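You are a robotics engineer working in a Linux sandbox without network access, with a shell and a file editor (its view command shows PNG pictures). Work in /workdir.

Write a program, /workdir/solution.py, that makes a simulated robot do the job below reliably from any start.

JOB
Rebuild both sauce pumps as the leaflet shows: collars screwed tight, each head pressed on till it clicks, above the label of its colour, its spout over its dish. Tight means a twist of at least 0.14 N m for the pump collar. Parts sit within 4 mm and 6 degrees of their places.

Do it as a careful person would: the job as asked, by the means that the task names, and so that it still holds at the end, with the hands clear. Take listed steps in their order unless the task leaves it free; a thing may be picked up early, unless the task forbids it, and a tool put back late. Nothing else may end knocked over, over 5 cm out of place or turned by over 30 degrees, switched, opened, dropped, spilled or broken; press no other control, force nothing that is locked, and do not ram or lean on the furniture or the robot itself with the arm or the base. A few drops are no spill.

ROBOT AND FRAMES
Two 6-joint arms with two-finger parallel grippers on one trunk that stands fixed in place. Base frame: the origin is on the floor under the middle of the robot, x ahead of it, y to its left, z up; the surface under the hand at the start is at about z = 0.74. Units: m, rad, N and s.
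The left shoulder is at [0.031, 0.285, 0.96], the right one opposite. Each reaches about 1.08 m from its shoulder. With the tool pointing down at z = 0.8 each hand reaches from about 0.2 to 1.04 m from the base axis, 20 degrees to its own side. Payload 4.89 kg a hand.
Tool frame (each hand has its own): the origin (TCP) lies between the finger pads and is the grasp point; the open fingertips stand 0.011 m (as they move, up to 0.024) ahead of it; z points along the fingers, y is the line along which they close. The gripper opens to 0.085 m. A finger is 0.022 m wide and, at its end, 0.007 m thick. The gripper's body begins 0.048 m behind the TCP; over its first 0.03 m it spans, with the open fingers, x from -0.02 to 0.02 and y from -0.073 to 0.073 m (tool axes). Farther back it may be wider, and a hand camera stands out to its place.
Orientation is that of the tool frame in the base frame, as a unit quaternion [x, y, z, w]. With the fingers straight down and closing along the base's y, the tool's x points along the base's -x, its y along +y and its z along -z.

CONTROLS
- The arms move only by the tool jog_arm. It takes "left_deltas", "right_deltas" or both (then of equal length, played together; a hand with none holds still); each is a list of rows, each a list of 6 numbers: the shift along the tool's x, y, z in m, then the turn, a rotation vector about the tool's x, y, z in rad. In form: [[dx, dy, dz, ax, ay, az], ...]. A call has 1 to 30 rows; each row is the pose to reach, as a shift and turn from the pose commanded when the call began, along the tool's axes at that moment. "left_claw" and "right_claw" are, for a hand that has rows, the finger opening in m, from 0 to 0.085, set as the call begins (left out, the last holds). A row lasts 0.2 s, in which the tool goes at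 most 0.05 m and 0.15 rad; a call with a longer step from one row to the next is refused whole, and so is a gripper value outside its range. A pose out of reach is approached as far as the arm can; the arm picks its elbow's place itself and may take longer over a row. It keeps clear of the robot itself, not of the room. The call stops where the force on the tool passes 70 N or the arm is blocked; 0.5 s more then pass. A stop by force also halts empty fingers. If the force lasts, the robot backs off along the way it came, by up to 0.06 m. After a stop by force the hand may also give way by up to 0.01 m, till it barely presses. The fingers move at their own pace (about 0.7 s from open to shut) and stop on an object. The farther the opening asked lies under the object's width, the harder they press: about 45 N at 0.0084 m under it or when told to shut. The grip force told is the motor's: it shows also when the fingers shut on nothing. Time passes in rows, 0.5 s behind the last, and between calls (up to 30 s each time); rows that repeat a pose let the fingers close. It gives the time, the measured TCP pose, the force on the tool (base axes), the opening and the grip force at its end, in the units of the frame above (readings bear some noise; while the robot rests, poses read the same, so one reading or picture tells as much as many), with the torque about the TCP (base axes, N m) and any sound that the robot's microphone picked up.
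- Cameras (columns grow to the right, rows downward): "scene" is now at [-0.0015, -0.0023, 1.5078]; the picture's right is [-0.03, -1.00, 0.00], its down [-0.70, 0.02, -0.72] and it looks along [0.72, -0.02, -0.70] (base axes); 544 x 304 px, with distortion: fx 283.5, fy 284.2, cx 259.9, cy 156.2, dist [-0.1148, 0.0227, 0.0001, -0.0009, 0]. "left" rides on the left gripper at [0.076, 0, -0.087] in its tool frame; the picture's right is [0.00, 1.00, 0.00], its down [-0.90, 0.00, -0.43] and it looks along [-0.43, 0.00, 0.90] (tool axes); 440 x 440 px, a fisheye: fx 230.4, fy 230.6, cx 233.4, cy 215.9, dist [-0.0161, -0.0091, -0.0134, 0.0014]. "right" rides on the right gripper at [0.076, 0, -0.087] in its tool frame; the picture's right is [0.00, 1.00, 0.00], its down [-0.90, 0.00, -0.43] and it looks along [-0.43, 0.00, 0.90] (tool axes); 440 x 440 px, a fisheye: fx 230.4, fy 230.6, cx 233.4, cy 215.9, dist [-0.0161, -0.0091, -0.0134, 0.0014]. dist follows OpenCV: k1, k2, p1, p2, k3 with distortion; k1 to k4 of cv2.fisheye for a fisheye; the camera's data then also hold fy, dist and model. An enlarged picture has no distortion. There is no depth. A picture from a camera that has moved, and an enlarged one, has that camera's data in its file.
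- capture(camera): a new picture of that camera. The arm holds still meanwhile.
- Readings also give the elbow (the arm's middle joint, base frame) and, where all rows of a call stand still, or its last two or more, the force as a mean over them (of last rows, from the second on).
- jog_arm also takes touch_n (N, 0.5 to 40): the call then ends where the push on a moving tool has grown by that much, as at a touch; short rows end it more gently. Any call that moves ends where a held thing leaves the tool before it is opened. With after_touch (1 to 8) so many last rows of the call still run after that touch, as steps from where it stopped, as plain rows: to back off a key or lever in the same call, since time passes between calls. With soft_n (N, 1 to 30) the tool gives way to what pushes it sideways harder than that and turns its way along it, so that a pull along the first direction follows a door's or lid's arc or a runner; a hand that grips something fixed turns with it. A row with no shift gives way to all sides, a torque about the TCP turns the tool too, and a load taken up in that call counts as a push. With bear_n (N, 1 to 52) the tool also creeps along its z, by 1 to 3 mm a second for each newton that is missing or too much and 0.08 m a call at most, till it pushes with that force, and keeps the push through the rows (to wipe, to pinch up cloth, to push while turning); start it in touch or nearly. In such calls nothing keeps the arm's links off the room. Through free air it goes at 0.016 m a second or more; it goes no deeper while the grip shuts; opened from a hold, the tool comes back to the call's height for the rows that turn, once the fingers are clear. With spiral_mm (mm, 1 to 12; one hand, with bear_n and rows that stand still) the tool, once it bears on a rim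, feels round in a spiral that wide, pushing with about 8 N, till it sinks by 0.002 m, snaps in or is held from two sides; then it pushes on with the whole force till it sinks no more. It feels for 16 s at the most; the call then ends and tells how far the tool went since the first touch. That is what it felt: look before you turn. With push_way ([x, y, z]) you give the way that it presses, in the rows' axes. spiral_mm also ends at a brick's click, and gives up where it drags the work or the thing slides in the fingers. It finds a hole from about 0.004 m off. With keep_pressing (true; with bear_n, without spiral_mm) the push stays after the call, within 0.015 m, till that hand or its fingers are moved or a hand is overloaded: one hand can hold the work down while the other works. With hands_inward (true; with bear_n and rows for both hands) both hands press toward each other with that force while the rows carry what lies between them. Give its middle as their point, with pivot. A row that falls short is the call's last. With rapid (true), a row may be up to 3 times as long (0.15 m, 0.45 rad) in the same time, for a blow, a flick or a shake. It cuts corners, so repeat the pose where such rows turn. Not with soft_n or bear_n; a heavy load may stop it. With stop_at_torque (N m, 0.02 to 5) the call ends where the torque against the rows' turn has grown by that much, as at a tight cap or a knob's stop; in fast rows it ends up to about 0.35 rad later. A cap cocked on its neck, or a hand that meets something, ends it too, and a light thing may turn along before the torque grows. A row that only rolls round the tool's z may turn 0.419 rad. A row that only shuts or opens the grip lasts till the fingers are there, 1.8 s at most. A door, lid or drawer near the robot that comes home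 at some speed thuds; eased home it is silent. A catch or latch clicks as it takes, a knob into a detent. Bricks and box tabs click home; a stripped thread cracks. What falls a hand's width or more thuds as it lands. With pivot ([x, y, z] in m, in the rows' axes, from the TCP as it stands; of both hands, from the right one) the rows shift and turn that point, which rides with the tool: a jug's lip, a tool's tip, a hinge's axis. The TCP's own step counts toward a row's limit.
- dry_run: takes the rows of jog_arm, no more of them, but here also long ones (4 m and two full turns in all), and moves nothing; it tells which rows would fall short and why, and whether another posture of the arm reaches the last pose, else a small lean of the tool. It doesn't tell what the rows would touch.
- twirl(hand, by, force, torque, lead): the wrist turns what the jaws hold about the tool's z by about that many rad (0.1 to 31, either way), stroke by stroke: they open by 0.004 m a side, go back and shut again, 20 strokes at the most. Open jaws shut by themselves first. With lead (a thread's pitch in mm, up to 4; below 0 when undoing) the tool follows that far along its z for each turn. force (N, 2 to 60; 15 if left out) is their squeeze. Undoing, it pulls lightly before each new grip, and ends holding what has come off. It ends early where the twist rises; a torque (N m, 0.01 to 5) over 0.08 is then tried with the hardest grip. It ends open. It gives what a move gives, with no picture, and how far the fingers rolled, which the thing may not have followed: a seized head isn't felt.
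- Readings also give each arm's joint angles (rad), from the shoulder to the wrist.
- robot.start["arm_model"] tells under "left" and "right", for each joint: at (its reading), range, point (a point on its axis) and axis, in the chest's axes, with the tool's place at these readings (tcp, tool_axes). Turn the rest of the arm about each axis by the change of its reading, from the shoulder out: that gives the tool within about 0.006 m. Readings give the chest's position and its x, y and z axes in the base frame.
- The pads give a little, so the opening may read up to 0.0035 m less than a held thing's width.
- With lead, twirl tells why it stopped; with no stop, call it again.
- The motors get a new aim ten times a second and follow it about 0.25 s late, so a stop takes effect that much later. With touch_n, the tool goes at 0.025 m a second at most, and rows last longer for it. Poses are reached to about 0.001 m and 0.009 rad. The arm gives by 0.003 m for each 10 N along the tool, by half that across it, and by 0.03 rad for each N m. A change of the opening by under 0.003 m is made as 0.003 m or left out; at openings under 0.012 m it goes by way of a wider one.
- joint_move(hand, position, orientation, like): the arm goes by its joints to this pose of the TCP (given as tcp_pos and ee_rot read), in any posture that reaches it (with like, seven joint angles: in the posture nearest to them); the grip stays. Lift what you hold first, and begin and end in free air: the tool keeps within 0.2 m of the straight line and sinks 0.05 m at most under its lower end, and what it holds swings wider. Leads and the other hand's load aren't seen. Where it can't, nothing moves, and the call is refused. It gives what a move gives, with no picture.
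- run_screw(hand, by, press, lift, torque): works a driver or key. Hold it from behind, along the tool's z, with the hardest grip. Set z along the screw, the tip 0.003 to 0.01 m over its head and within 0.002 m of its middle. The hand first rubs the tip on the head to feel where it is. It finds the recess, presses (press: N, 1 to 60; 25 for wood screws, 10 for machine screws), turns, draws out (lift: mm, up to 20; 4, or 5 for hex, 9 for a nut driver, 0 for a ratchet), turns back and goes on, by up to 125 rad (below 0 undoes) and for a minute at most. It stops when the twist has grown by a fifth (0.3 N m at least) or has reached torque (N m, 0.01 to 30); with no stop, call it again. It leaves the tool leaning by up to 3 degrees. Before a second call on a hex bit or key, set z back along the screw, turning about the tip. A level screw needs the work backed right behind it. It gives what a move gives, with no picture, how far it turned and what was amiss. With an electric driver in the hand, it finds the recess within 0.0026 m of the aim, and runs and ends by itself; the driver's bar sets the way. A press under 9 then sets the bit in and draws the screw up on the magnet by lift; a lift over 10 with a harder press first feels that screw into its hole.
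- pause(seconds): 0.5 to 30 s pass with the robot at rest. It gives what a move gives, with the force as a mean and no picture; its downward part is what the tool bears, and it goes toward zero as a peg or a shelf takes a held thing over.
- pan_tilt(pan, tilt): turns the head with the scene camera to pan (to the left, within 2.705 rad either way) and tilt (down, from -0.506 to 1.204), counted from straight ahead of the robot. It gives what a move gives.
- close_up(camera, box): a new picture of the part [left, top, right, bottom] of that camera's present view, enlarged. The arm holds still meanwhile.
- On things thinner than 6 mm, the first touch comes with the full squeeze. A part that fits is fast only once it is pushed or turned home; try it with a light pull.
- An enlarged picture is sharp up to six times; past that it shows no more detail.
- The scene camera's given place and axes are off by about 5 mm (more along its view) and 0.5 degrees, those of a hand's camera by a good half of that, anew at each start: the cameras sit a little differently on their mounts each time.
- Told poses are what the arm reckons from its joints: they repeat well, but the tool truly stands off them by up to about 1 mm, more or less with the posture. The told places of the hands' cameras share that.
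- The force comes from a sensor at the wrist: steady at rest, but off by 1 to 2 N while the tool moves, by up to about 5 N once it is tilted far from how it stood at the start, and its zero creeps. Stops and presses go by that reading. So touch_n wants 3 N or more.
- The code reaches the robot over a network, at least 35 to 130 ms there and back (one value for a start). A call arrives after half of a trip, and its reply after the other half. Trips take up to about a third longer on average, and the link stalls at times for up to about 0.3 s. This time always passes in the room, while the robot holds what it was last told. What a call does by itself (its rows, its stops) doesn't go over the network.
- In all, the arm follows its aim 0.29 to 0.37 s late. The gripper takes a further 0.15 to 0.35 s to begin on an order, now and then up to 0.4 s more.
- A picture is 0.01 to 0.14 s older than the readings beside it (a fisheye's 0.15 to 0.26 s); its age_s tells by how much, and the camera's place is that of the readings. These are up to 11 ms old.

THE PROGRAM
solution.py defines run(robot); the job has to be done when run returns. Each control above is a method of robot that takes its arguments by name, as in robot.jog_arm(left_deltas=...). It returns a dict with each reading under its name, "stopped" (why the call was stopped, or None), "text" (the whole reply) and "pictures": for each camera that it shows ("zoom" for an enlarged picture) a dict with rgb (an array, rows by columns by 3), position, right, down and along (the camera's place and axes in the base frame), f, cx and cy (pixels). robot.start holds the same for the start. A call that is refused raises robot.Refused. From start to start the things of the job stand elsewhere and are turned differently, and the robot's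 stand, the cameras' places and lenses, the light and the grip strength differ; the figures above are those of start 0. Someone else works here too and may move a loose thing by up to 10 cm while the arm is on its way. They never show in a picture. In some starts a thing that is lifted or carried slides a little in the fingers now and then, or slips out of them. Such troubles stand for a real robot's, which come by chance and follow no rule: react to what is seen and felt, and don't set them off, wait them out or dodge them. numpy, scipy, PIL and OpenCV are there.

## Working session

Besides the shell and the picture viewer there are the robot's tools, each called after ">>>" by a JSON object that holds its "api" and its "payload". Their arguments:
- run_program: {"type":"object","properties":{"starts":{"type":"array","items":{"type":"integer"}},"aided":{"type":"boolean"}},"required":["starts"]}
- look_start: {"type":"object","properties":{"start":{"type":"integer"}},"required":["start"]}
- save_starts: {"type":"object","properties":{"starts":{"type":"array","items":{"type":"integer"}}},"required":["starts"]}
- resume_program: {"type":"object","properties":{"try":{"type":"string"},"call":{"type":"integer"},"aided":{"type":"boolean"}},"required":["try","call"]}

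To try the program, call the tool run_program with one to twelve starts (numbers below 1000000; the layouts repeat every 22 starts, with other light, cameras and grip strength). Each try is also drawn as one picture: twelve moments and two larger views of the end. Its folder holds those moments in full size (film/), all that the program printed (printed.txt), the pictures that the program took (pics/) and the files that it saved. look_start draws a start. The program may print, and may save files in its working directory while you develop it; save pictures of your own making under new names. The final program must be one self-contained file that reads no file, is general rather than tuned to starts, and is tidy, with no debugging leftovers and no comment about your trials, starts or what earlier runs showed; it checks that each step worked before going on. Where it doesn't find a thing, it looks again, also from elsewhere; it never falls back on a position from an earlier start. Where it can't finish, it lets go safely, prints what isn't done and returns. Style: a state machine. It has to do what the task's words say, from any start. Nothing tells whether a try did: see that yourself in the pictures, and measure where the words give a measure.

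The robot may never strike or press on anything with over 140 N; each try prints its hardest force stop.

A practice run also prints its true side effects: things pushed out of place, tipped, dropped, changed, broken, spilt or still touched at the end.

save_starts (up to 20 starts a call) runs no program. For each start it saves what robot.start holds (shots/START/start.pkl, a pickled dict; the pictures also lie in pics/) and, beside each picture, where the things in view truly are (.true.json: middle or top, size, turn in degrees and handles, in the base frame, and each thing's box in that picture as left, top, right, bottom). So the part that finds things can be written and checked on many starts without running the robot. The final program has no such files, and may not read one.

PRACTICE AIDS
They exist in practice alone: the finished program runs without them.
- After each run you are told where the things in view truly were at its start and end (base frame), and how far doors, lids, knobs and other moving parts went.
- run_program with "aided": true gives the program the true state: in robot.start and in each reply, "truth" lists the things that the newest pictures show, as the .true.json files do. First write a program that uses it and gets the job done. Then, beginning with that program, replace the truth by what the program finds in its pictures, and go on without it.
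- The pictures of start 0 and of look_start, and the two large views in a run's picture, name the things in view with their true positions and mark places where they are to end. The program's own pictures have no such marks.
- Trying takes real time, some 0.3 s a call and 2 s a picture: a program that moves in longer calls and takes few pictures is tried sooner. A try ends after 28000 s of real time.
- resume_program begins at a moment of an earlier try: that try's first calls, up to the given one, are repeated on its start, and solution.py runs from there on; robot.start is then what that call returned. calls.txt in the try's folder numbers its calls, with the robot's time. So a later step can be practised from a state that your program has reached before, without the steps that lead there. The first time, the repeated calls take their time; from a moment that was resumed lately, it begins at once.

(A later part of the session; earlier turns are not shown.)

```bash
cd /workdir && sed -n 1,420p src/i_job.py
```

```text
# ---------------------------------------------------------------------------------------------
# The job
# ---------------------------------------------------------------------------------------------

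State = enum.Enum("State", "CALIBRATE SURVEY CHOOSE READ_LABELS MAKE_ROOM APPROACH GRIP SLIDE CARRY AIM INSERT "
                           "RELEASE INSPECT TIGHTEN TURN PRESS RECOVER FINISH DONE")

GOOD_MATCH = 0.225
HOVER = 0.012
PINCH = 10 * MM
COLLAR_TORQUE = 0.22
THREAD_PITCH_MM = 3.0
PRESS_FORCES = (20.0, 32.0, 42.0, 50.0, 56.0)
ARM_GIVE = 0.5 * MM
MOST_TROUBLES = 14
MOST_MOVES = 14
NUDGES = np.array([(1.5, 0), (-3, 0), (4.5, 0), (-6, 0), (3, 1.5), (0, -3)]) * MM
TWISTS = (0.1, -0.2, 0.3, -0.4, 0.5, -0.6)
MOUTHS = {"stand": (0.0, 0.13), "lid": (10.8 * MM, 0.085), "barrel": (122 * MM, 0.04), "piston": (89.3 * MM, 0.05)}
LABEL = oblong((-36, 36), (-11, 11), 0, 8)[:, :3]


class Job:
    """The state machine. Each state is a method that does one step and names the next state."""

    def __init__(self, robot):
        self.robot = robot
        self.hands = {name: Hand(robot, name) for name in HANDS}
        self.world = World()
        self.planner = Planner(self.world, {name: hand.arm for name, hand in self.hands.items()})
        self.plan, self.taken, self.fastening, self.sights = None, None, None, []
        self.calibrated, self.labels_read, self.slipped = False, False, False
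        self.rounds, self.troubles, self.moves, self.tries = 0, 0, 0, Counter()

    def run(self):
        state = State.CALIBRATE
        while state is not State.DONE:
            try:
                state = getattr(self, state.name.lower())()
            except (Trouble, self.robot.Refused) as trouble:
                self.setback(trouble)
                state = State.DONE if state is State.FINISH or self.troubles > 2 * MOST_TROUBLES else State.RECOVER
        missing = [str(seat) for seat in self.world.seats if not seat.done]
        print("Not done: " + ", ".join(missing) if missing else "Both pumps are rebuilt.")

    # Helpers

    def setback(self, reason):
        """Note a step that has to be done again, with another grasp."""
        print(f"Setback: {reason}.")
        self.troubles += 1
        if self.plan:
            self.planner.failures[self.plan.hand, self.taken or self.plan.grasp] += 1
        return State.CHOOSE

    @property
    def hand(self):
        return self.hands[self.plan.hand]

    def again(self, state, limit, reason):
        """Repeat a state, unless that has been done too often for the present plan."""
        self.tries[state] += 1
        if self.tries[state] > limit:
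            raise Trouble(reason)
        return state

    def cloud(self):
        return self.world.cloud(*[self.plan.thing] if self.taken else [])

    def route(self, hand, goal):
        way = hand.name, hand.tool, goal, hand.body(), self.cloud()
        carrying = self.taken and hand is self.hand and distance(hand.tool, goal) > 0.1
        corners = carrying and self.planner.low_route(*way) or self.planner.route(*way)
        if corners is None:
            raise Trouble(f"the {hand.name} hand has no free way")
        hand.move(*corners)

    def park(self, hand):
        if not hand.is_at(park_pose(hand)):
            self.route(hand, park_pose(hand))

    def travel(self, hand, goal):
        for other in self.hands.values():
            if other is not hand:
                self.park(other)
        self.route(hand, goal)

    def sweep(self, stop):
        """Bring both hands to one of the survey's stops and tell the points that they look at."""
        stops = {hand: survey_stops(hand, self.rounds)[stop] for hand in self.hands.values()}
        stopped = jog({hand: hand.path([tool], 0.07, 0.25) for hand, (_, tool) in stops.items()}, rapid=True)["stopped"]
        if stopped:
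            raise Trouble(f"the arms were stopped: {stopped}")
        return [(hand, target) for hand, (target, _) in stops.items()]

    def look_from(self, eye, target, points, hands):
        """A picture from a given place, by the first of the hands that gets there."""
        for hand in hands:
            tool = self.planner.viewpoint(hand, eye, target)
            if tool is not None:
                self.travel(hand, tool)
                return hand.look(points)
        return None

    def look_round(self, stand):
        """Views from above of what may lie on, beside or behind the stand."""
        views = []
        for dx, dy in ((0.15, 0.1), (0.15, -0.1), (-0.05, -0.15), (-0.05, 0.15)):
            target = np.array([*stand.centre()[:2] + (dx, dy), TABLE])
            hands = sorted(self.hands.values(), key=lambda hand: length(hand.arm.base - target))
            area = place(pose(target), circle(170, 0, 8)[:, :3])
            aim = target - (dx / 2, dy / 2, 0)
            views.append(self.look_from(target + 0.4 * UP, aim, area, hands)
                         or self.look_from(target + 0.3 * UP, aim, area, hands))
        return [view for view in views if view]

    def find_again(self, thing, rise=0.0, fallen=False, elsewhere=()):
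        """Fit a thing from where the hand is. One that has fallen, does not show well or has its spout to be
        checked is looked at from other places too."""
        hand, skin, others = self.hand, thing.skin(), self.world.others(thing)
        play, rise = 4 * MM, max(rise / 2, 1.5 * MM)

        def best_fit(views, play, rise):
            guesses = [Thing(thing.kind, at, None) for at in (thing.pose, *elsewhere)]
            fits = [locate(guess, views, others, play, rise, fallen) for guess in guesses]
            return max(fits, key=lambda fit: fit.score)

        near = skin[length(skin - hand.tool[:3, 3]) < 0.16]
        views = [hand.look(near if len(near) else skin)]
        fit = best_fit(views, play, rise)
        towards = unit((hand.arm.base - thing.centre()) * (1, 1, 0))
        on_rod = "head" in thing.kind.name and thing.pose[2, 3] > TABLE + RIM
        for bearing in (0.8, -0.8):
            if fit.match < GOOD_MATCH or (fallen or on_rod) and len(views) < 2:
                eye = thing.centre() + place(turn_z(bearing), towards) * 0.08 + UP * (0.2 + thing.kind.radius)
                view = self.look_from(eye, thing.centre(), skin, [hand])
                if view:
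                    views.append(view)
                    fit = best_fit(views, 1.5 * play, 2 * rise)
                    if fit.match < GOOD_MATCH:
                        fit = best_fit([view], 1.5 * play, 2 * rise)
        if fit.match < GOOD_MATCH:
            self.world.doubt(thing)
            raise Trouble(f"the {thing.kind.name} is not where it was")
        return fit.pose

    def take_grasp(self, grasp):
        self.plan = self.plan._replace(grasp=grasp)
        self.hand.load = self.plan.thing.shape.solids.moved(inverse(grasp.tool))

    def held_pose(self):
        return self.hand.tool @ inverse(self.plan.grasp.tool)

    def grips(self):
        return self.hand.squeeze > 6.0 and abs(self.hand.width - self.plan.grasp.width) < 5 * MM

    def is_threaded(self):
        """Whether the part in the hand is down on its rod, where it may cling to the pump."""
        seat, held = self.plan.seat, self.held_pose()
        return (seat and seat.fastens() and length((held - self.plan.goal)[:2, 3]) < 0.01
                and held[2, 3] < min(seat.height + 0.02, seat.entry - 4 * MM))

    def check_grip(self):
        if not self.grips():
            raise Trouble(f"the {self.plan.thing.kind.name} is not in the fingers")

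    def let_go(self):
        reply = self.hand.set_opening(self.plan.grasp.opening)
        self.hand.load, self.taken = NOTHING, None
        return reply

    def hover(self):
        """The tool pose that holds the part just above its goal."""
        plan = self.plan
        entry = plan.seat.entry if plan.seat else plan.goal[2, 3] + 0.01
        return at_height(plan.goal, entry + HOVER) @ plan.grasp.tool

    def guide(self):
        """The thing that shows the way into the seat, the pose of its mouth, and how much of it to look at."""
        seat = self.plan.seat
        thing = seat.guide.part if seat.guide else self.world.stand
        height, span = MOUTHS[thing.kind.name]
        return thing, thing.pose @ (lift(height) if seat.guide else seat.offset), span

    def sight_pose(self):
        """A pose near the hover from which the camera sees much of the guide, past the part in the hand."""
        hand, (thing, mouth, span) = self.hand, self.guide()
        points = place(thing.pose, thing.shape.edges[:, :3])
        points = points[length(points - mouth[:3, 3]) < span] + MM * UP
        fixed = solids_of(self.world.others(self.plan.thing), mouth[:3, 3], span).grown(-MM)
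        hover, cloud, options = self.hover(), self.cloud(), []
        for x, y, z in itertools.product((-0.06, -0.03, 0, 0.03, 0.06), (-0.06, -0.03, 0, 0.03, 0.06), (0.01, 0.04)):
            tool = pose((x, y, z)) @ hover
            camera = tool @ hand.mount
            shown = ~(fixed + (hand.fingers() + hand.load).moved(tool).grown(2 * MM)).hide(camera[:3, 3], points)
            shown &= unit(local(camera, points))[:, 2] > 0.75
            used = sum(length(view.eye - camera[:3, 3]) < 0.035 for view in self.sights)
            options.append((2 * length((x, y, z)) + used - shown.mean(), tool, points[shown]))
        for _, tool, shown in sorted(options, key=lambda option: option[0]):
            if len(shown) and self.planner.is_clear(hand.name, [tool], hand.body(), cloud, 8 * MM):
                return tool, shown
        raise Trouble(f"there is no view of the {thing.kind.name}")

    def measure_grasp(self, view):
        """Fit the part in the fingers, as last known or else slid and swung between them; False if it does not show."""
        hand, grasp, kind = self.hand, copy.copy(self.plan.grasp), self.plan.thing.kind
        pivot = hand.tool @ lift(fingertips(grasp.width) - 8 * MM)
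        spin = 0.008 if kind.period == ROUND or kind.name == "lid" else 0.04
        taken, best = hand.tool @ inverse(self.taken.tool), None
        for guess, play, swing, gain, least in ((self.held_pose(), 0.7 * MM, 0.004, 0.0, GOOD_MATCH),
                                                (taken, 2.5 * MM, 0.05, 0.08, GOOD_MATCH),
                                                (taken, 6 * MM, 0.2, 0.2, GOOD_MATCH),
                                                (lift(-15 * MM) @ taken, 4 * MM, 0.1, 0.2, 1.8 * GOOD_MATCH)):
            fit = fit_kind(kind, guess, [view], (play, 0.3 * MM, play, 0.006, swing, spin), pivot, NOTHING,
                           max(3 * MM, 2.5 * play))
            if fit.match >= max(least, best.match + gain if best else 0.0):
                best = fit
        if best:
            grasp.tool = inverse(best.pose) @ hand.tool
            self.take_grasp(grasp)
        return best is not None

    def measure_guide(self):
        """Fit the guide to the sights taken and set the goal over its mouth; False if it does not show."""
        thing, mouth, span = self.guide()
        around = solids_of(self.world.others(thing, self.plan.thing), mouth[:3, 3], span)
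        sway = 0.03 if thing.kind.name == "piston" else 0.003
        spin = 0.0 if thing.kind.period == ROUND else 0.03
        guess = turned_about(mouth[:3, 3], between(thing.pose[:3, 2], UP)) @ thing.pose
        guess = at_height(guess, self.plan.seat.guide.height if self.plan.seat.guide else TABLE)
        fit = Fit(thing.shape, guess, self.sights, (2.5 * MM, 2.5 * MM, 0.7 * MM, sway, sway, spin), mouth, around)
        if fit.match < GOOD_MATCH:
            return False
        if thing is self.world.stand:
            self.world.move_stand(fit.pose)
        thing.pose = fit.pose
        plan, mouth = self.plan, self.guide()[1]
        keyed = thing if plan.thing.kind.name == "barrel" else self.world.stand
        period = plan.thing.kind.period
        twist = wrap(heading(keyed.pose) - heading(plan.goal), period) if period else 0.0
        self.plan = plan._replace(goal=pose((*mouth[:2, 3], plan.seat.height)) @ turn_z(heading(plan.goal) + twist))
        return True

    # States

    def calibrate(self):
        """Find each camera's true place on its hand from the edges of the open fingers."""
        views = {hand: [] for hand in self.hands.values()}
        for stop in (1, 0):
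            for hand, _ in self.sweep(stop):
                if hand.width < WIDE_OPEN - MM:
                    hand.set_opening(WIDE_OPEN)
                for side in (1, -1):
                    pad = place(hand.tool, PAD_EDGES[:, :3] * (1, side, 1))
                    views[hand].append(View(hand.picture(pad, 0.015), hand.mount))
        self.rounds += 1
        shifts = 3 * MM, 3 * MM, 4 * MM
        for hand in views:
            rough = Fit(OPEN_PADS, np.eye(4), views[hand], (*shifts, 0.005, 0.005, 0.005), hand.mount, reach=10 * MM)
            fine = Fit(OPEN_PADS, rough.pose, views[hand], (*shifts, 0.015, 0.015, 0.015), reach=1.5 * MM)
            if fine.match < GOOD_MATCH:
                raise Trouble(f"the {hand.name} camera does not show its fingers well")
            hand.mount = inverse(fine.pose) @ hand.mount
        self.calibrated, self.rounds = True, 0
        return State.SURVEY

    def survey(self):
        """Look over the whole table: find all that is not in its seat, and see that the dishes are still in theirs."""
        world = self.world
        for hand in self.hands.values() if world.things else ():
            self.park(hand)
        views = [hand.look(target[None], 0.185) for stop in range(8) for hand, target in self.sweep(stop)]
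        self.rounds += 1
        views += self.look_round(world.stand) if world.fallen else []
        search = Search(views, (0.5, -0.78), (1.3, 0.78))
        world.top = search.table_top()
        known = []
        if world.seated():
            fit = locate(world.stand, views, world.things, 3 * MM)
            found = [fit] if fit.match >= GOOD_MATCH else search.find(KINDS["stand"], [], 1, world)
            if not found:
                raise Trouble("the stand is not to be seen")
            world.move_stand(found[0].pose)
            known = [world.stand, *world.seated()]
        known = search.complete(known, world)
        if not any(thing.kind.name == "stand" for thing in known):
            raise Trouble("the stand is not to be seen")
        world.things = known
        for seat in (seat for seat in world.seats if seat.step == DISH_STEP and seat.done):
            fit = locate(seat.part, views, known, 3 * MM)
            seat.part.pose = fit.pose
            if fit.match < GOOD_MATCH or not world.sits_in(seat.part, seat):
                self.setback(f"the {seat} has been knocked out of its ring")
                others = world.others(seat.part)
                seat.part, seat.done = None, False
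                world.fallen.add(seat.kind)
                world.things = search.complete(others, world)
        for seat, part in itertools.product(world.waiting(), world.loose()):
            if part.kind is seat.kind and (seat.fastens() or seat.step == DISH_STEP) and world.sits_in(part, seat):
                seat.part, seat.done = part, not seat.fastens()
        return State.CHOOSE

    def choose(self):
        """Decide on the next move, in the order of the leaflet."""
        world, planner = self.world, self.planner
        waiting = world.waiting()
        if not waiting or self.troubles > MOST_TROUBLES:
            return State.FINISH
        loose = [seat for seat in waiting if seat.part]
        if not planner.works_at(world.stand.pose) and not world.seated():
            self.plan = planner.stand_move()
        elif not self.labels_read:
            return State.READ_LABELS
        else:
            self.plan = planner.fastening(loose[0]) if loose else planner.next_move(waiting)
        self.moves += 1
        if self.moves > MOST_MOVES:
            self.setback(f"the {waiting[0]} comes no nearer to its place")
        self.fastening, self.slipped = self.plan.thing if self.plan and loose else None, False
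        self.tries.clear()
        return State.APPROACH if self.plan else State.MAKE_ROOM

    def make_room(self):
        """No grasp will do. If two searches agree on a part's place, pull the stand away from it or push it clear."""
        world, waiting = self.world, self.world.waiting()
        parts = [part for part in world.loose() if any(part.kind is seat.kind for seat in waiting)]
        for part in (part for part in parts if world.trust(part) < 0):
            if world.stand.solids().gap(part.skin(), 0.12) < 0.12:
                self.plan = self.planner.stand_move(part)
            if self.plan:
                return State.APPROACH
            stroke = self.planner.shove(part)
            if stroke:
                hand = self.hands[stroke.hand]
                hand.set_opening(0.0)
                self.travel(hand, backed(stroke.start))
                hand.feel(stroke.start, stroke.end)
                hand.move(backed(hand.tool))
                return State.SURVEY
        world.doubt(*parts)
        world.fallen.update(seat.kind for seat in waiting)
        raise Trouble(f"there is no way to fit the {waiting[0]}")

    def read_labels(self):
        """Look at the stand's front and give the red head to the pump with the red label."""
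        stand = self.world.stand
        labels = {side: place(stand.pose @ pose(np.array([56 * side, -31, 75]) * MM) @ turn_x(QUARTER), LABEL)
                  for side in (1, -1)}
        hands = sorted(self.hands.values(), key=lambda hand: length(hand.arm.base - stand.centre()))
        for eye in place(stand.pose, [(x, y, 0.34) for y in (-0.16, -0.12, -0.09) for x in (0, 0.06, -0.06)]):
            view = self.look_from(eye, stand.centre(), stand.skin(), hands)
            if view:
                fit = locate(stand, [view], self.world.things, 4 * MM)
                if fit.match < GOOD_MATCH:
                    raise Trouble("the stand is not where it was")
                self.world.move_stand(fit.pose)
                redness = {side: np.median(view.sample(view.image, points[None])[0] @ (1, -1, 0))
                           for side, points in labels.items()}
                if abs(redness[1] - redness[-1]) > 0.3:
                    for seat in (seat for seat in self.world.seats if seat.step == HEAD_STEP):
                        seat.kind = KINDS["red head" if redness[seat.side] > redness[-seat.side] else "cream head"]
                    self.labels_read = True
                    return State.CHOOSE
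        raise Trouble("the labels cannot be read")

    def approach(self):
        """Stop short of the thing and measure its place from there."""
        plan, hand = self.plan, self.hand
        if hand.width > plan.grasp.opening + 3 * MM:
            hand.set_opening(plan.grasp.opening)
        self.travel(hand, backed(plan.thing.pose @ plan.grasp.tool))
        if hand.width < plan.grasp.opening - 2 * MM:
            hand.set_opening(plan.grasp.opening)
        fallen = plan.thing.kind in self.world.fallen and plan.thing in self.world.loose()
        found = self.find_again(plan.thing, fallen=fallen)
        if plan.thing is self.world.stand:
            self.world.move_stand(found)
        plan.thing.pose = found
        if self.planner.picker(plan.thing).cost(plan.hand, plan.grasp) == math.inf:
            return State.CHOOSE
        if distance(hand.tool, backed(found @ plan.grasp.tool)) > 0.015:
            self.route(hand, backed(found @ plan.grasp.tool))
        return State.GRIP

    def spout_error(self):
        return wrap(heading(self.world.stand.pose) - heading(self.plan.thing.pose))

    def grip(self):
        """Feel down to the thing and close the fingers on it, no further than a firm grip needs."""
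        plan, hand = self.plan, self.hand
        tool = plan.thing.pose @ plan.grasp.tool
        if hand.feel(backed(tool), tool) and length(hand.tool[:3, 3] - tool[:3, 3]) > 2 * MM:
            hand.move(backed(hand.tool, 0.03))
            return self.again(State.APPROACH, 1, f"the fingers meet something near the {plan.thing.kind.name}")
        if plan.seat and plan.seat.part and plan.thing.kind.name == "collar":
            return State.TIGHTEN
        hand.set_opening(max(0.0, plan.grasp.width - PINCH))
        self.check_grip()
        if plan.thing is self.world.stand:
            return State.SLIDE
        if plan.seat and plan.seat.part:
            return State.TURN
        self.taken = plan.grasp
        self.take_grasp(plan.grasp)
        hand.move(self.planner.lift_off(hand.name, hand.tool, hand.body(), self.cloud()))
        return State.CARRY

    def slide(self):
        """Pull the stand along the table, and on by as much as the arm gives."""
        hand, stand = self.hand, self.world.stand
        start, shift = hand.tool, (self.plan.goal[:3, 3] - stand.pose[:3, 3]) * (1, 1, 0)
        jog({hand: hand.path([pose(shift + 5 * MM * unit(shift)) @ start], 0.008)})
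        self.world.move_stand(hand.tool @ inverse(start) @ stand.pose)
        self.let_go()
        hand.move(backed(hand.tool))
        return State.SURVEY

    def carry(self):
        """Bring the part near its goal, and look at the seat and the part before they come close."""
        self.check_grip()
```

```bash
cd /workdir && sed -n 420,620p src/i_job.py; cat src/h_rig.py
```

```text
        self.check_grip()
        self.sights = []
        if self.plan.seat:
            self.sight()
            self.notice_slide()
        return State.AIM

    def sight(self):
        hand = self.hand
        for _ in range(3):
            tool, points = self.sight_pose()
            self.travel(hand, tool)
            self.check_grip()
            self.sights.append(hand.look(points))
            self.sights[-1].blockers += hand.load.moved(hand.tool)
            if self.measure_guide():
                return
        raise Trouble(f"the place for the {self.plan.seat} is not to be seen")

    def notice_slide(self):
        """Take note if the part has slid so far down in the fingers that it could strike its seat."""
        grasp, held = self.plan.grasp, self.held_pose()
        self.measure_grasp(self.hand.look(place(held, self.plan.thing.shape.skin)))
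        if self.held_pose()[2, 3] > held[2, 3] - HOVER / 2:
            self.take_grasp(grasp)

    def aim(self):
        """Hold the part over its goal and measure how it sits in the fingers."""
        hand, seat = self.hand, self.plan.seat
        self.travel(hand, self.hover())
        self.check_grip()
        points = place(self.held_pose(), self.plan.thing.shape.skin)
        view = hand.look(np.vstack([points, self.guide()[1][:3, 3]]) if seat else points)
        if not self.measure_grasp(view) and seat and (seat.fastens() or self.troubles < 3):
            raise Trouble(f"the {self.plan.thing.kind.name} sits askew in the fingers")
        if seat:
            view.blockers += hand.load.moved(hand.tool)
            self.sights = self.sights[:1] + [view]
            self.measure_guide()
        if hand.is_at(self.hover()):
            return State.INSERT
        return self.again(State.AIM, 4, "the part does not stay put in the fingers")

    def insert(self):
        """Lower the part until it rests. Give way to what pushes it aside; twist a flange that lands on the tabs."""
        plan, hand = self.plan, self.hand
        seat, rest = plan.seat, plan.goal[2, 3]
        height = let_go_height(seat, plan.goal, plan.goal @ plan.grasp.tool, plan.grasp.width) if seat else rest
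        depth = height - 4 * MM if height == rest else height
        corners = [self.hover(), at_height(plan.goal, depth) @ plan.grasp.tool]
        across = unit(hand.tool[:3, 1] * (1, 1, 0))
        before, nudges, twists = hand.force, iter(NUDGES @ np.array([np.cross(UP, across), across])), iter(TWISTS)
        for _ in range(len(NUDGES) + 1):
            hand.feel(*corners)
            self.check_grip()
            held, push = self.held_pose(), (hand.force - before) * (1, 1, 0)
            if held[2, 3] < height + (2.2 * MM if seat else 6 * MM):
                return State.PRESS if seat and seat.step == HEAD_STEP else State.RELEASE
            raised = lift(2 * MM) @ hand.tool
            if seat and seat.kind.name == "barrel" and held[2, 3] < height + TAB_HEIGHT + 0.01:
                raised = lift(max(0.0, height + TAB_HEIGHT - held[2, 3])) @ raised
                aside = turned_about(held[:3, 3], turn_z(next(twists, 0.0)))
            else:
                aside = pose(unit(push) * 0.7 * MM if length(push) > 1.0 else next(nudges, (0, 0, 0)))
            corners = [raised, aside @ raised, aside @ lift(depth - held[2, 3]) @ hand.tool]
        if self.is_threaded():
            return State.PRESS if seat.step == HEAD_STEP else State.RELEASE
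        hand.move(at_height(hand.tool, self.hover()[2, 3]))
        return self.again(State.CARRY, 2, f"the {plan.thing.kind.name} does not go down")

    def press(self):
        """Push the head down its rod, harder by stages, until it clicks."""
        hand, seat = self.hand, self.plan.seat
        rest, down = hand.force[2], -hand.tool[2, :3] * (0.67, 0.67, 1.0)

        def push(force):
            goal = hand.tool @ pose(down * ARM_GIVE * (force + rest - hand.force[2]))
            return jog({hand: hand.path([goal], 2 * MM)})["text"]

        for force in PRESS_FORCES:
            if "snap" in push(force) or self.held_pose()[2, 3] < seat.home + MM:
                push(PRESS_FORCES[0])
                break
        push(1.0)
        return State.RELEASE

    def turn(self):
        """Turn a head that is on its rod until the spout is over the dish."""
        self.hand.move(turned_about(self.plan.thing.pose[:3, 3], turn_z(self.spout_error())) @ self.hand.tool)
        return State.PRESS

    def tighten(self):
        """Screw the collar down until it takes the twist; back it off if it binds too early."""
        hand, seat = self.hand, self.plan.seat
        if seat.fastened:
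            hand.read(self.robot.twirl(hand=hand.name, by=-3.0, force=30.0, lead=-THREAD_PITCH_MM))
        seat.fastened = False
        for _ in range(3):
            if not seat.fastened:
                reply = self.robot.twirl(hand=hand.name, by=18.0, force=15.0, torque=COLLAR_TORQUE,
                                         lead=THREAD_PITCH_MM)
                hand.read(reply)
                seat.fastened = "torque asked" in (reply["stopped"] or "")
        self.slipped = not seat.fastened
        if seat.fastened:
            seat.part.pose = at_height(seat.part.pose, seat.home)
        hand.move(backed(hand.tool))
        return State.INSPECT

    def release(self):
        plan, hand = self.plan, self.hand
        self.slipped = not self.grips()
        falls = plan.thing.kind.name in IN_BORE or self.slipped
        plan.thing.pose = at_height(self.held_pose(), plan.goal[2, 3]) if falls else self.held_pose()
        if plan.seat:
            plan.seat.part = plan.thing
        self.let_go()
        hand.move(backed(hand.tool))
        if is_upright(plan.goal):
            return State.INSPECT
        self.world.fallen.add(plan.thing.kind)
        return State.SURVEY

    def inspect(self):
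        """See that the part has stayed where it was put, and whether it is home."""
        part, seat = self.plan.thing, self.plan.seat
        if seat is None:
            part.pose = self.find_again(part)
            return State.CHOOSE
        seat.part = None
        if part.kind.name in IN_BORE:
            if not self.shows_in_bore(seat):
                self.world.fallen.add(part.kind)
                raise Trouble(f"the {seat} is not in the barrel")
            seat.done = True
        else:
            try:
                landings = self.world.landings(seat) if self.slipped else ()
                part.pose = self.find_again(part, seat.height - seat.home, self.slipped, landings)
            except Trouble:
                self.world.fallen.add(part.kind)
                raise
            if not self.world.sits_in(part, seat):
                return self.setback(f"the {seat} sits askew")
            seat.done = (part.pose[2, 3] < seat.home + 4.5 * MM and (seat.step != COLLAR_STEP or seat.fastened)
                         and (seat.step != HEAD_STEP or abs(self.spout_error()) < 0.052))
        seat.part = part
        if seat.done:
            self.troubles, self.moves = 0, 0
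        return State.CHOOSE if seat.done or part is not self.fastening else self.setback(f"the {seat} is not home")

    def shows_in_bore(self, seat):
        """Look down the barrel. Its floor is black; the ball lights up the middle, and the spring hides the rest."""
        mouth = seat.guide.part.pose @ lift(MOUTHS["barrel"][0])
        hands = sorted(self.hands.values(), key=lambda hand: hand is not self.hand)
        view = self.look_from(mouth[:3, 3] + 0.13 * UP, mouth[:3, 3], mouth[None, :3, 3], hands)
        if view is None:
            raise Trouble("there is no view down the barrel")
        floor = pose((*mouth[:2, 3], TABLE + 45 * MM))
        middle, ring = (np.median(view.sample(view.image, place(floor, circle(radius, 0, 32)[None, :, :3])))
                        for radius in (4, 11))
        return (middle - ring > 0.35) == (seat.kind.name == "ball")

    def recover(self):
        """Empty the hand safely, then look at everything anew or give up."""
        if self.plan:
            plan, hand = self.plan, self.hand
            hand.read(self.robot.pause(seconds=1.0))
            if self.taken and self.grips() and not self.is_threaded():
                self.tries[State.RECOVER] += 1
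                if self.tries[State.RECOVER] <= 2:
                    self.tries = Counter({State.RECOVER: self.tries[State.RECOVER]})
                    held = Picker([plan.grasp], lambda name, _: 0.0 if name == plan.hand else math.inf)
                    elsewhere = self.planner.to_table(plan.thing, held) if self.tries[State.RECOVER] > 1 else None
                    self.plan = elsewhere or plan._replace(goal=plan.thing.pose, seat=None)
                    return State.CARRY
                hand.feel(lift(TABLE - hand.body().moved(hand.tool).bottom()) @ hand.tool, force=4.0)
            if self.taken:
                self.world.fallen.add(plan.thing.kind)
                if plan.seat and length((self.held_pose() - plan.goal)[:2, 3]) < 0.01:
                    return State.RELEASE
            self.let_go()
            self.plan = None
            if hand.body().moved(hand.tool).gap(self.cloud(), 0.02) < 0.02:
                hand.move(backed(hand.tool))
        if self.troubles > MOST_TROUBLES:
            return State.FINISH
        return State.SURVEY if self.calibrated else State.CALIBRATE

    def finish(self):
        for hand in self.hands.values():
            self.park(hand)
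        return State.DONE


def run(robot):
    Job(robot).run()
# ---------------------------------------------------------------------------------------------
# Moving and looking
# ---------------------------------------------------------------------------------------------

class Trouble(Exception):
    """A step did not work out."""


class Hand:
    """One arm with its gripper and camera. The load is what it holds, in the tool frame."""

    def __init__(self, robot, name):
        self.robot, self.name, self.side = robot, name, 1 if name == "left" else -1
        self.arm = Arm(robot.start["arm_model"][name], np.array(robot.start["chest position"]))
        self.lens = robot.start["pictures"][name]
        self.read(robot.start)
        self.mount = inverse(self.tool) @ camera_pose(self.lens)
        self.told_mounts = [self.mount]
        self.load = NOTHING

    def read(self, reply):
        self.tool = pose(reply[f"{self.name}_tcp_pos"], Rotation.from_quat(reply[f"{self.name}_ee_rot"]).as_rotvec())
        self.force = np.array(reply[f"{self.name}_contact_force"])
        self.width, self.squeeze = reply[f"{self.name}_grip_width"], reply[f"{self.name}_gripper_force"]

    def fingers(self):
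        return fingers(round(max(self.width, 0.0), 3))

    def body(self):
        return gripper(round(max(self.width, 0.0), 3)) + CAMERA_BODY + self.load

    def is_at(self, goal):
        error = inverse(self.tool) @ goal
        return length(error[:3, 3]) < 4 * MM and length(rotation_vector(error)) < 0.03

    def path(self, corners, step=0.044, turn=0.135):
        """Rows through the corners. Sharp ones and the last are repeated, so that the arm does not cut them."""
        stops, poses = [self.tool, *corners], []
        legs = unit(np.diff([stop[:3, 3] for stop in stops + stops[-1:]], axis=0))
        for start, goal, leg, next_leg in zip(stops, corners, legs, legs[1:]):
            poses += self.arm.line(start, goal, step, turn) + [goal] * bool(leg @ next_leg < 0.85)
        return poses

    def move(self, *corners):
        """Move through free air."""
        for way in (corners, corners[-1:]):
            stopped = jog({self: self.path(way) + [way[-1]]})["stopped"]
            if stopped:
                raise Trouble(f"the {self.name} arm was stopped: {stopped}")
            if self.is_at(corners[-1]):
                return
        raise Trouble(f"the {self.name} arm fell short of its goal")

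    def feel(self, *corners, force=6.0):
        """Move slowly; True if something is touched on the way."""
        return bool(jog({self: self.path(corners, 0.01, 0.05)}, touch_n=force)["stopped"])

    def set_opening(self, opening):
        return jog({self: [self.tool]}, **{f"{self.name}_claw": min(opening, WIDE_OPEN)})

    def picture(self, points, margin):
        """An enlarged picture of the points with a margin round them."""
        seen = local(self.tool @ self.mount, points)
        angles = np.arctan2(length(seen[:, :2]), seen[:, 2])[:, None] * unit(seen[:, :2])
        pixels = np.clip(self.lens["f"] * angles + (self.lens["cx"], self.lens["cy"]), 0, 440)
        half = np.ptp(pixels, axis=0).max() / 2 + self.lens["f"] * math.atan(margin / length(seen).mean())
        half = min(max(half, 37), 170)
        middle = np.clip((pixels.min(axis=0) + pixels.max(axis=0)) / 2, half, 440 - half)
        window = [*(middle - half).tolist(), *(middle + half).tolist()]
        picture = self.robot.close_up(camera=self.name, box=window)["pictures"]["zoom"]
        self.told_mounts.append(inverse(self.tool) @ camera_pose(picture))
        self.tool = camera_pose(picture) @ inverse(np.mean(self.told_mounts, axis=0))
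        return picture

    def look(self, points, margin=10 * MM):
        picture = self.picture(points, margin)
        return View(picture, self.tool @ self.mount, self.fingers().moved(self.tool))


def camera_pose(picture):
    return rigid(frame(picture["position"], picture["right"], picture["down"], picture["along"]))


def jog(paths, **options):
    """Take each hand through its list of poses, until the lists end or the robot stops."""
    count = max(len(path) for path in paths.values())
    for first in range(0, count, 30):
        rows = {}
        for hand, path in paths.items():
            steps = [inverse(hand.tool) @ at for at in (path + path[-1:] * count)[first:min(count, first + 30)]]
            rows[f"{hand.name}_deltas"] = [[*step[:3, 3].tolist(), *rotation_vector(step).tolist()] for step in steps]
        reply = hand.robot.jog_arm(**rows, **options)
        for hand in paths:
            hand.read(reply)
        if reply["stopped"]:
            break
    return reply


def park_pose(hand):
    return pose((0.45, 0.62 * hand.side, 1.12)) @ POINTING_DOWN


def survey_stops(hand, round_number):
    """Points on the table and the tool poses that look at them; each round uses other places."""
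    dx, dy = 0.03 * math.sin(2.2 * round_number), 0.05 * math.sin(1.3 * round_number)
    across = np.array([0.27, 0.09, -0.09, -0.27]) + 0.35 * hand.side + dy
    stops = []
    for x, distance, slant, row in ((0.69, 0.39, 0.175, across), (0.99, 0.44, 0.52, across[::-1])):
        for y in row:
            target = np.array([x + dx, y, TABLE])
            tool = turn_y(CAMERA_PITCH - slant - 0.26) @ POINTING_DOWN
            eye = target + distance * np.array([-math.sin(slant), 0, math.cos(slant)])
            stops.append((target, pose(eye - place(tool, CAMERA[:3, 3])) @ tool))
    return stops
```

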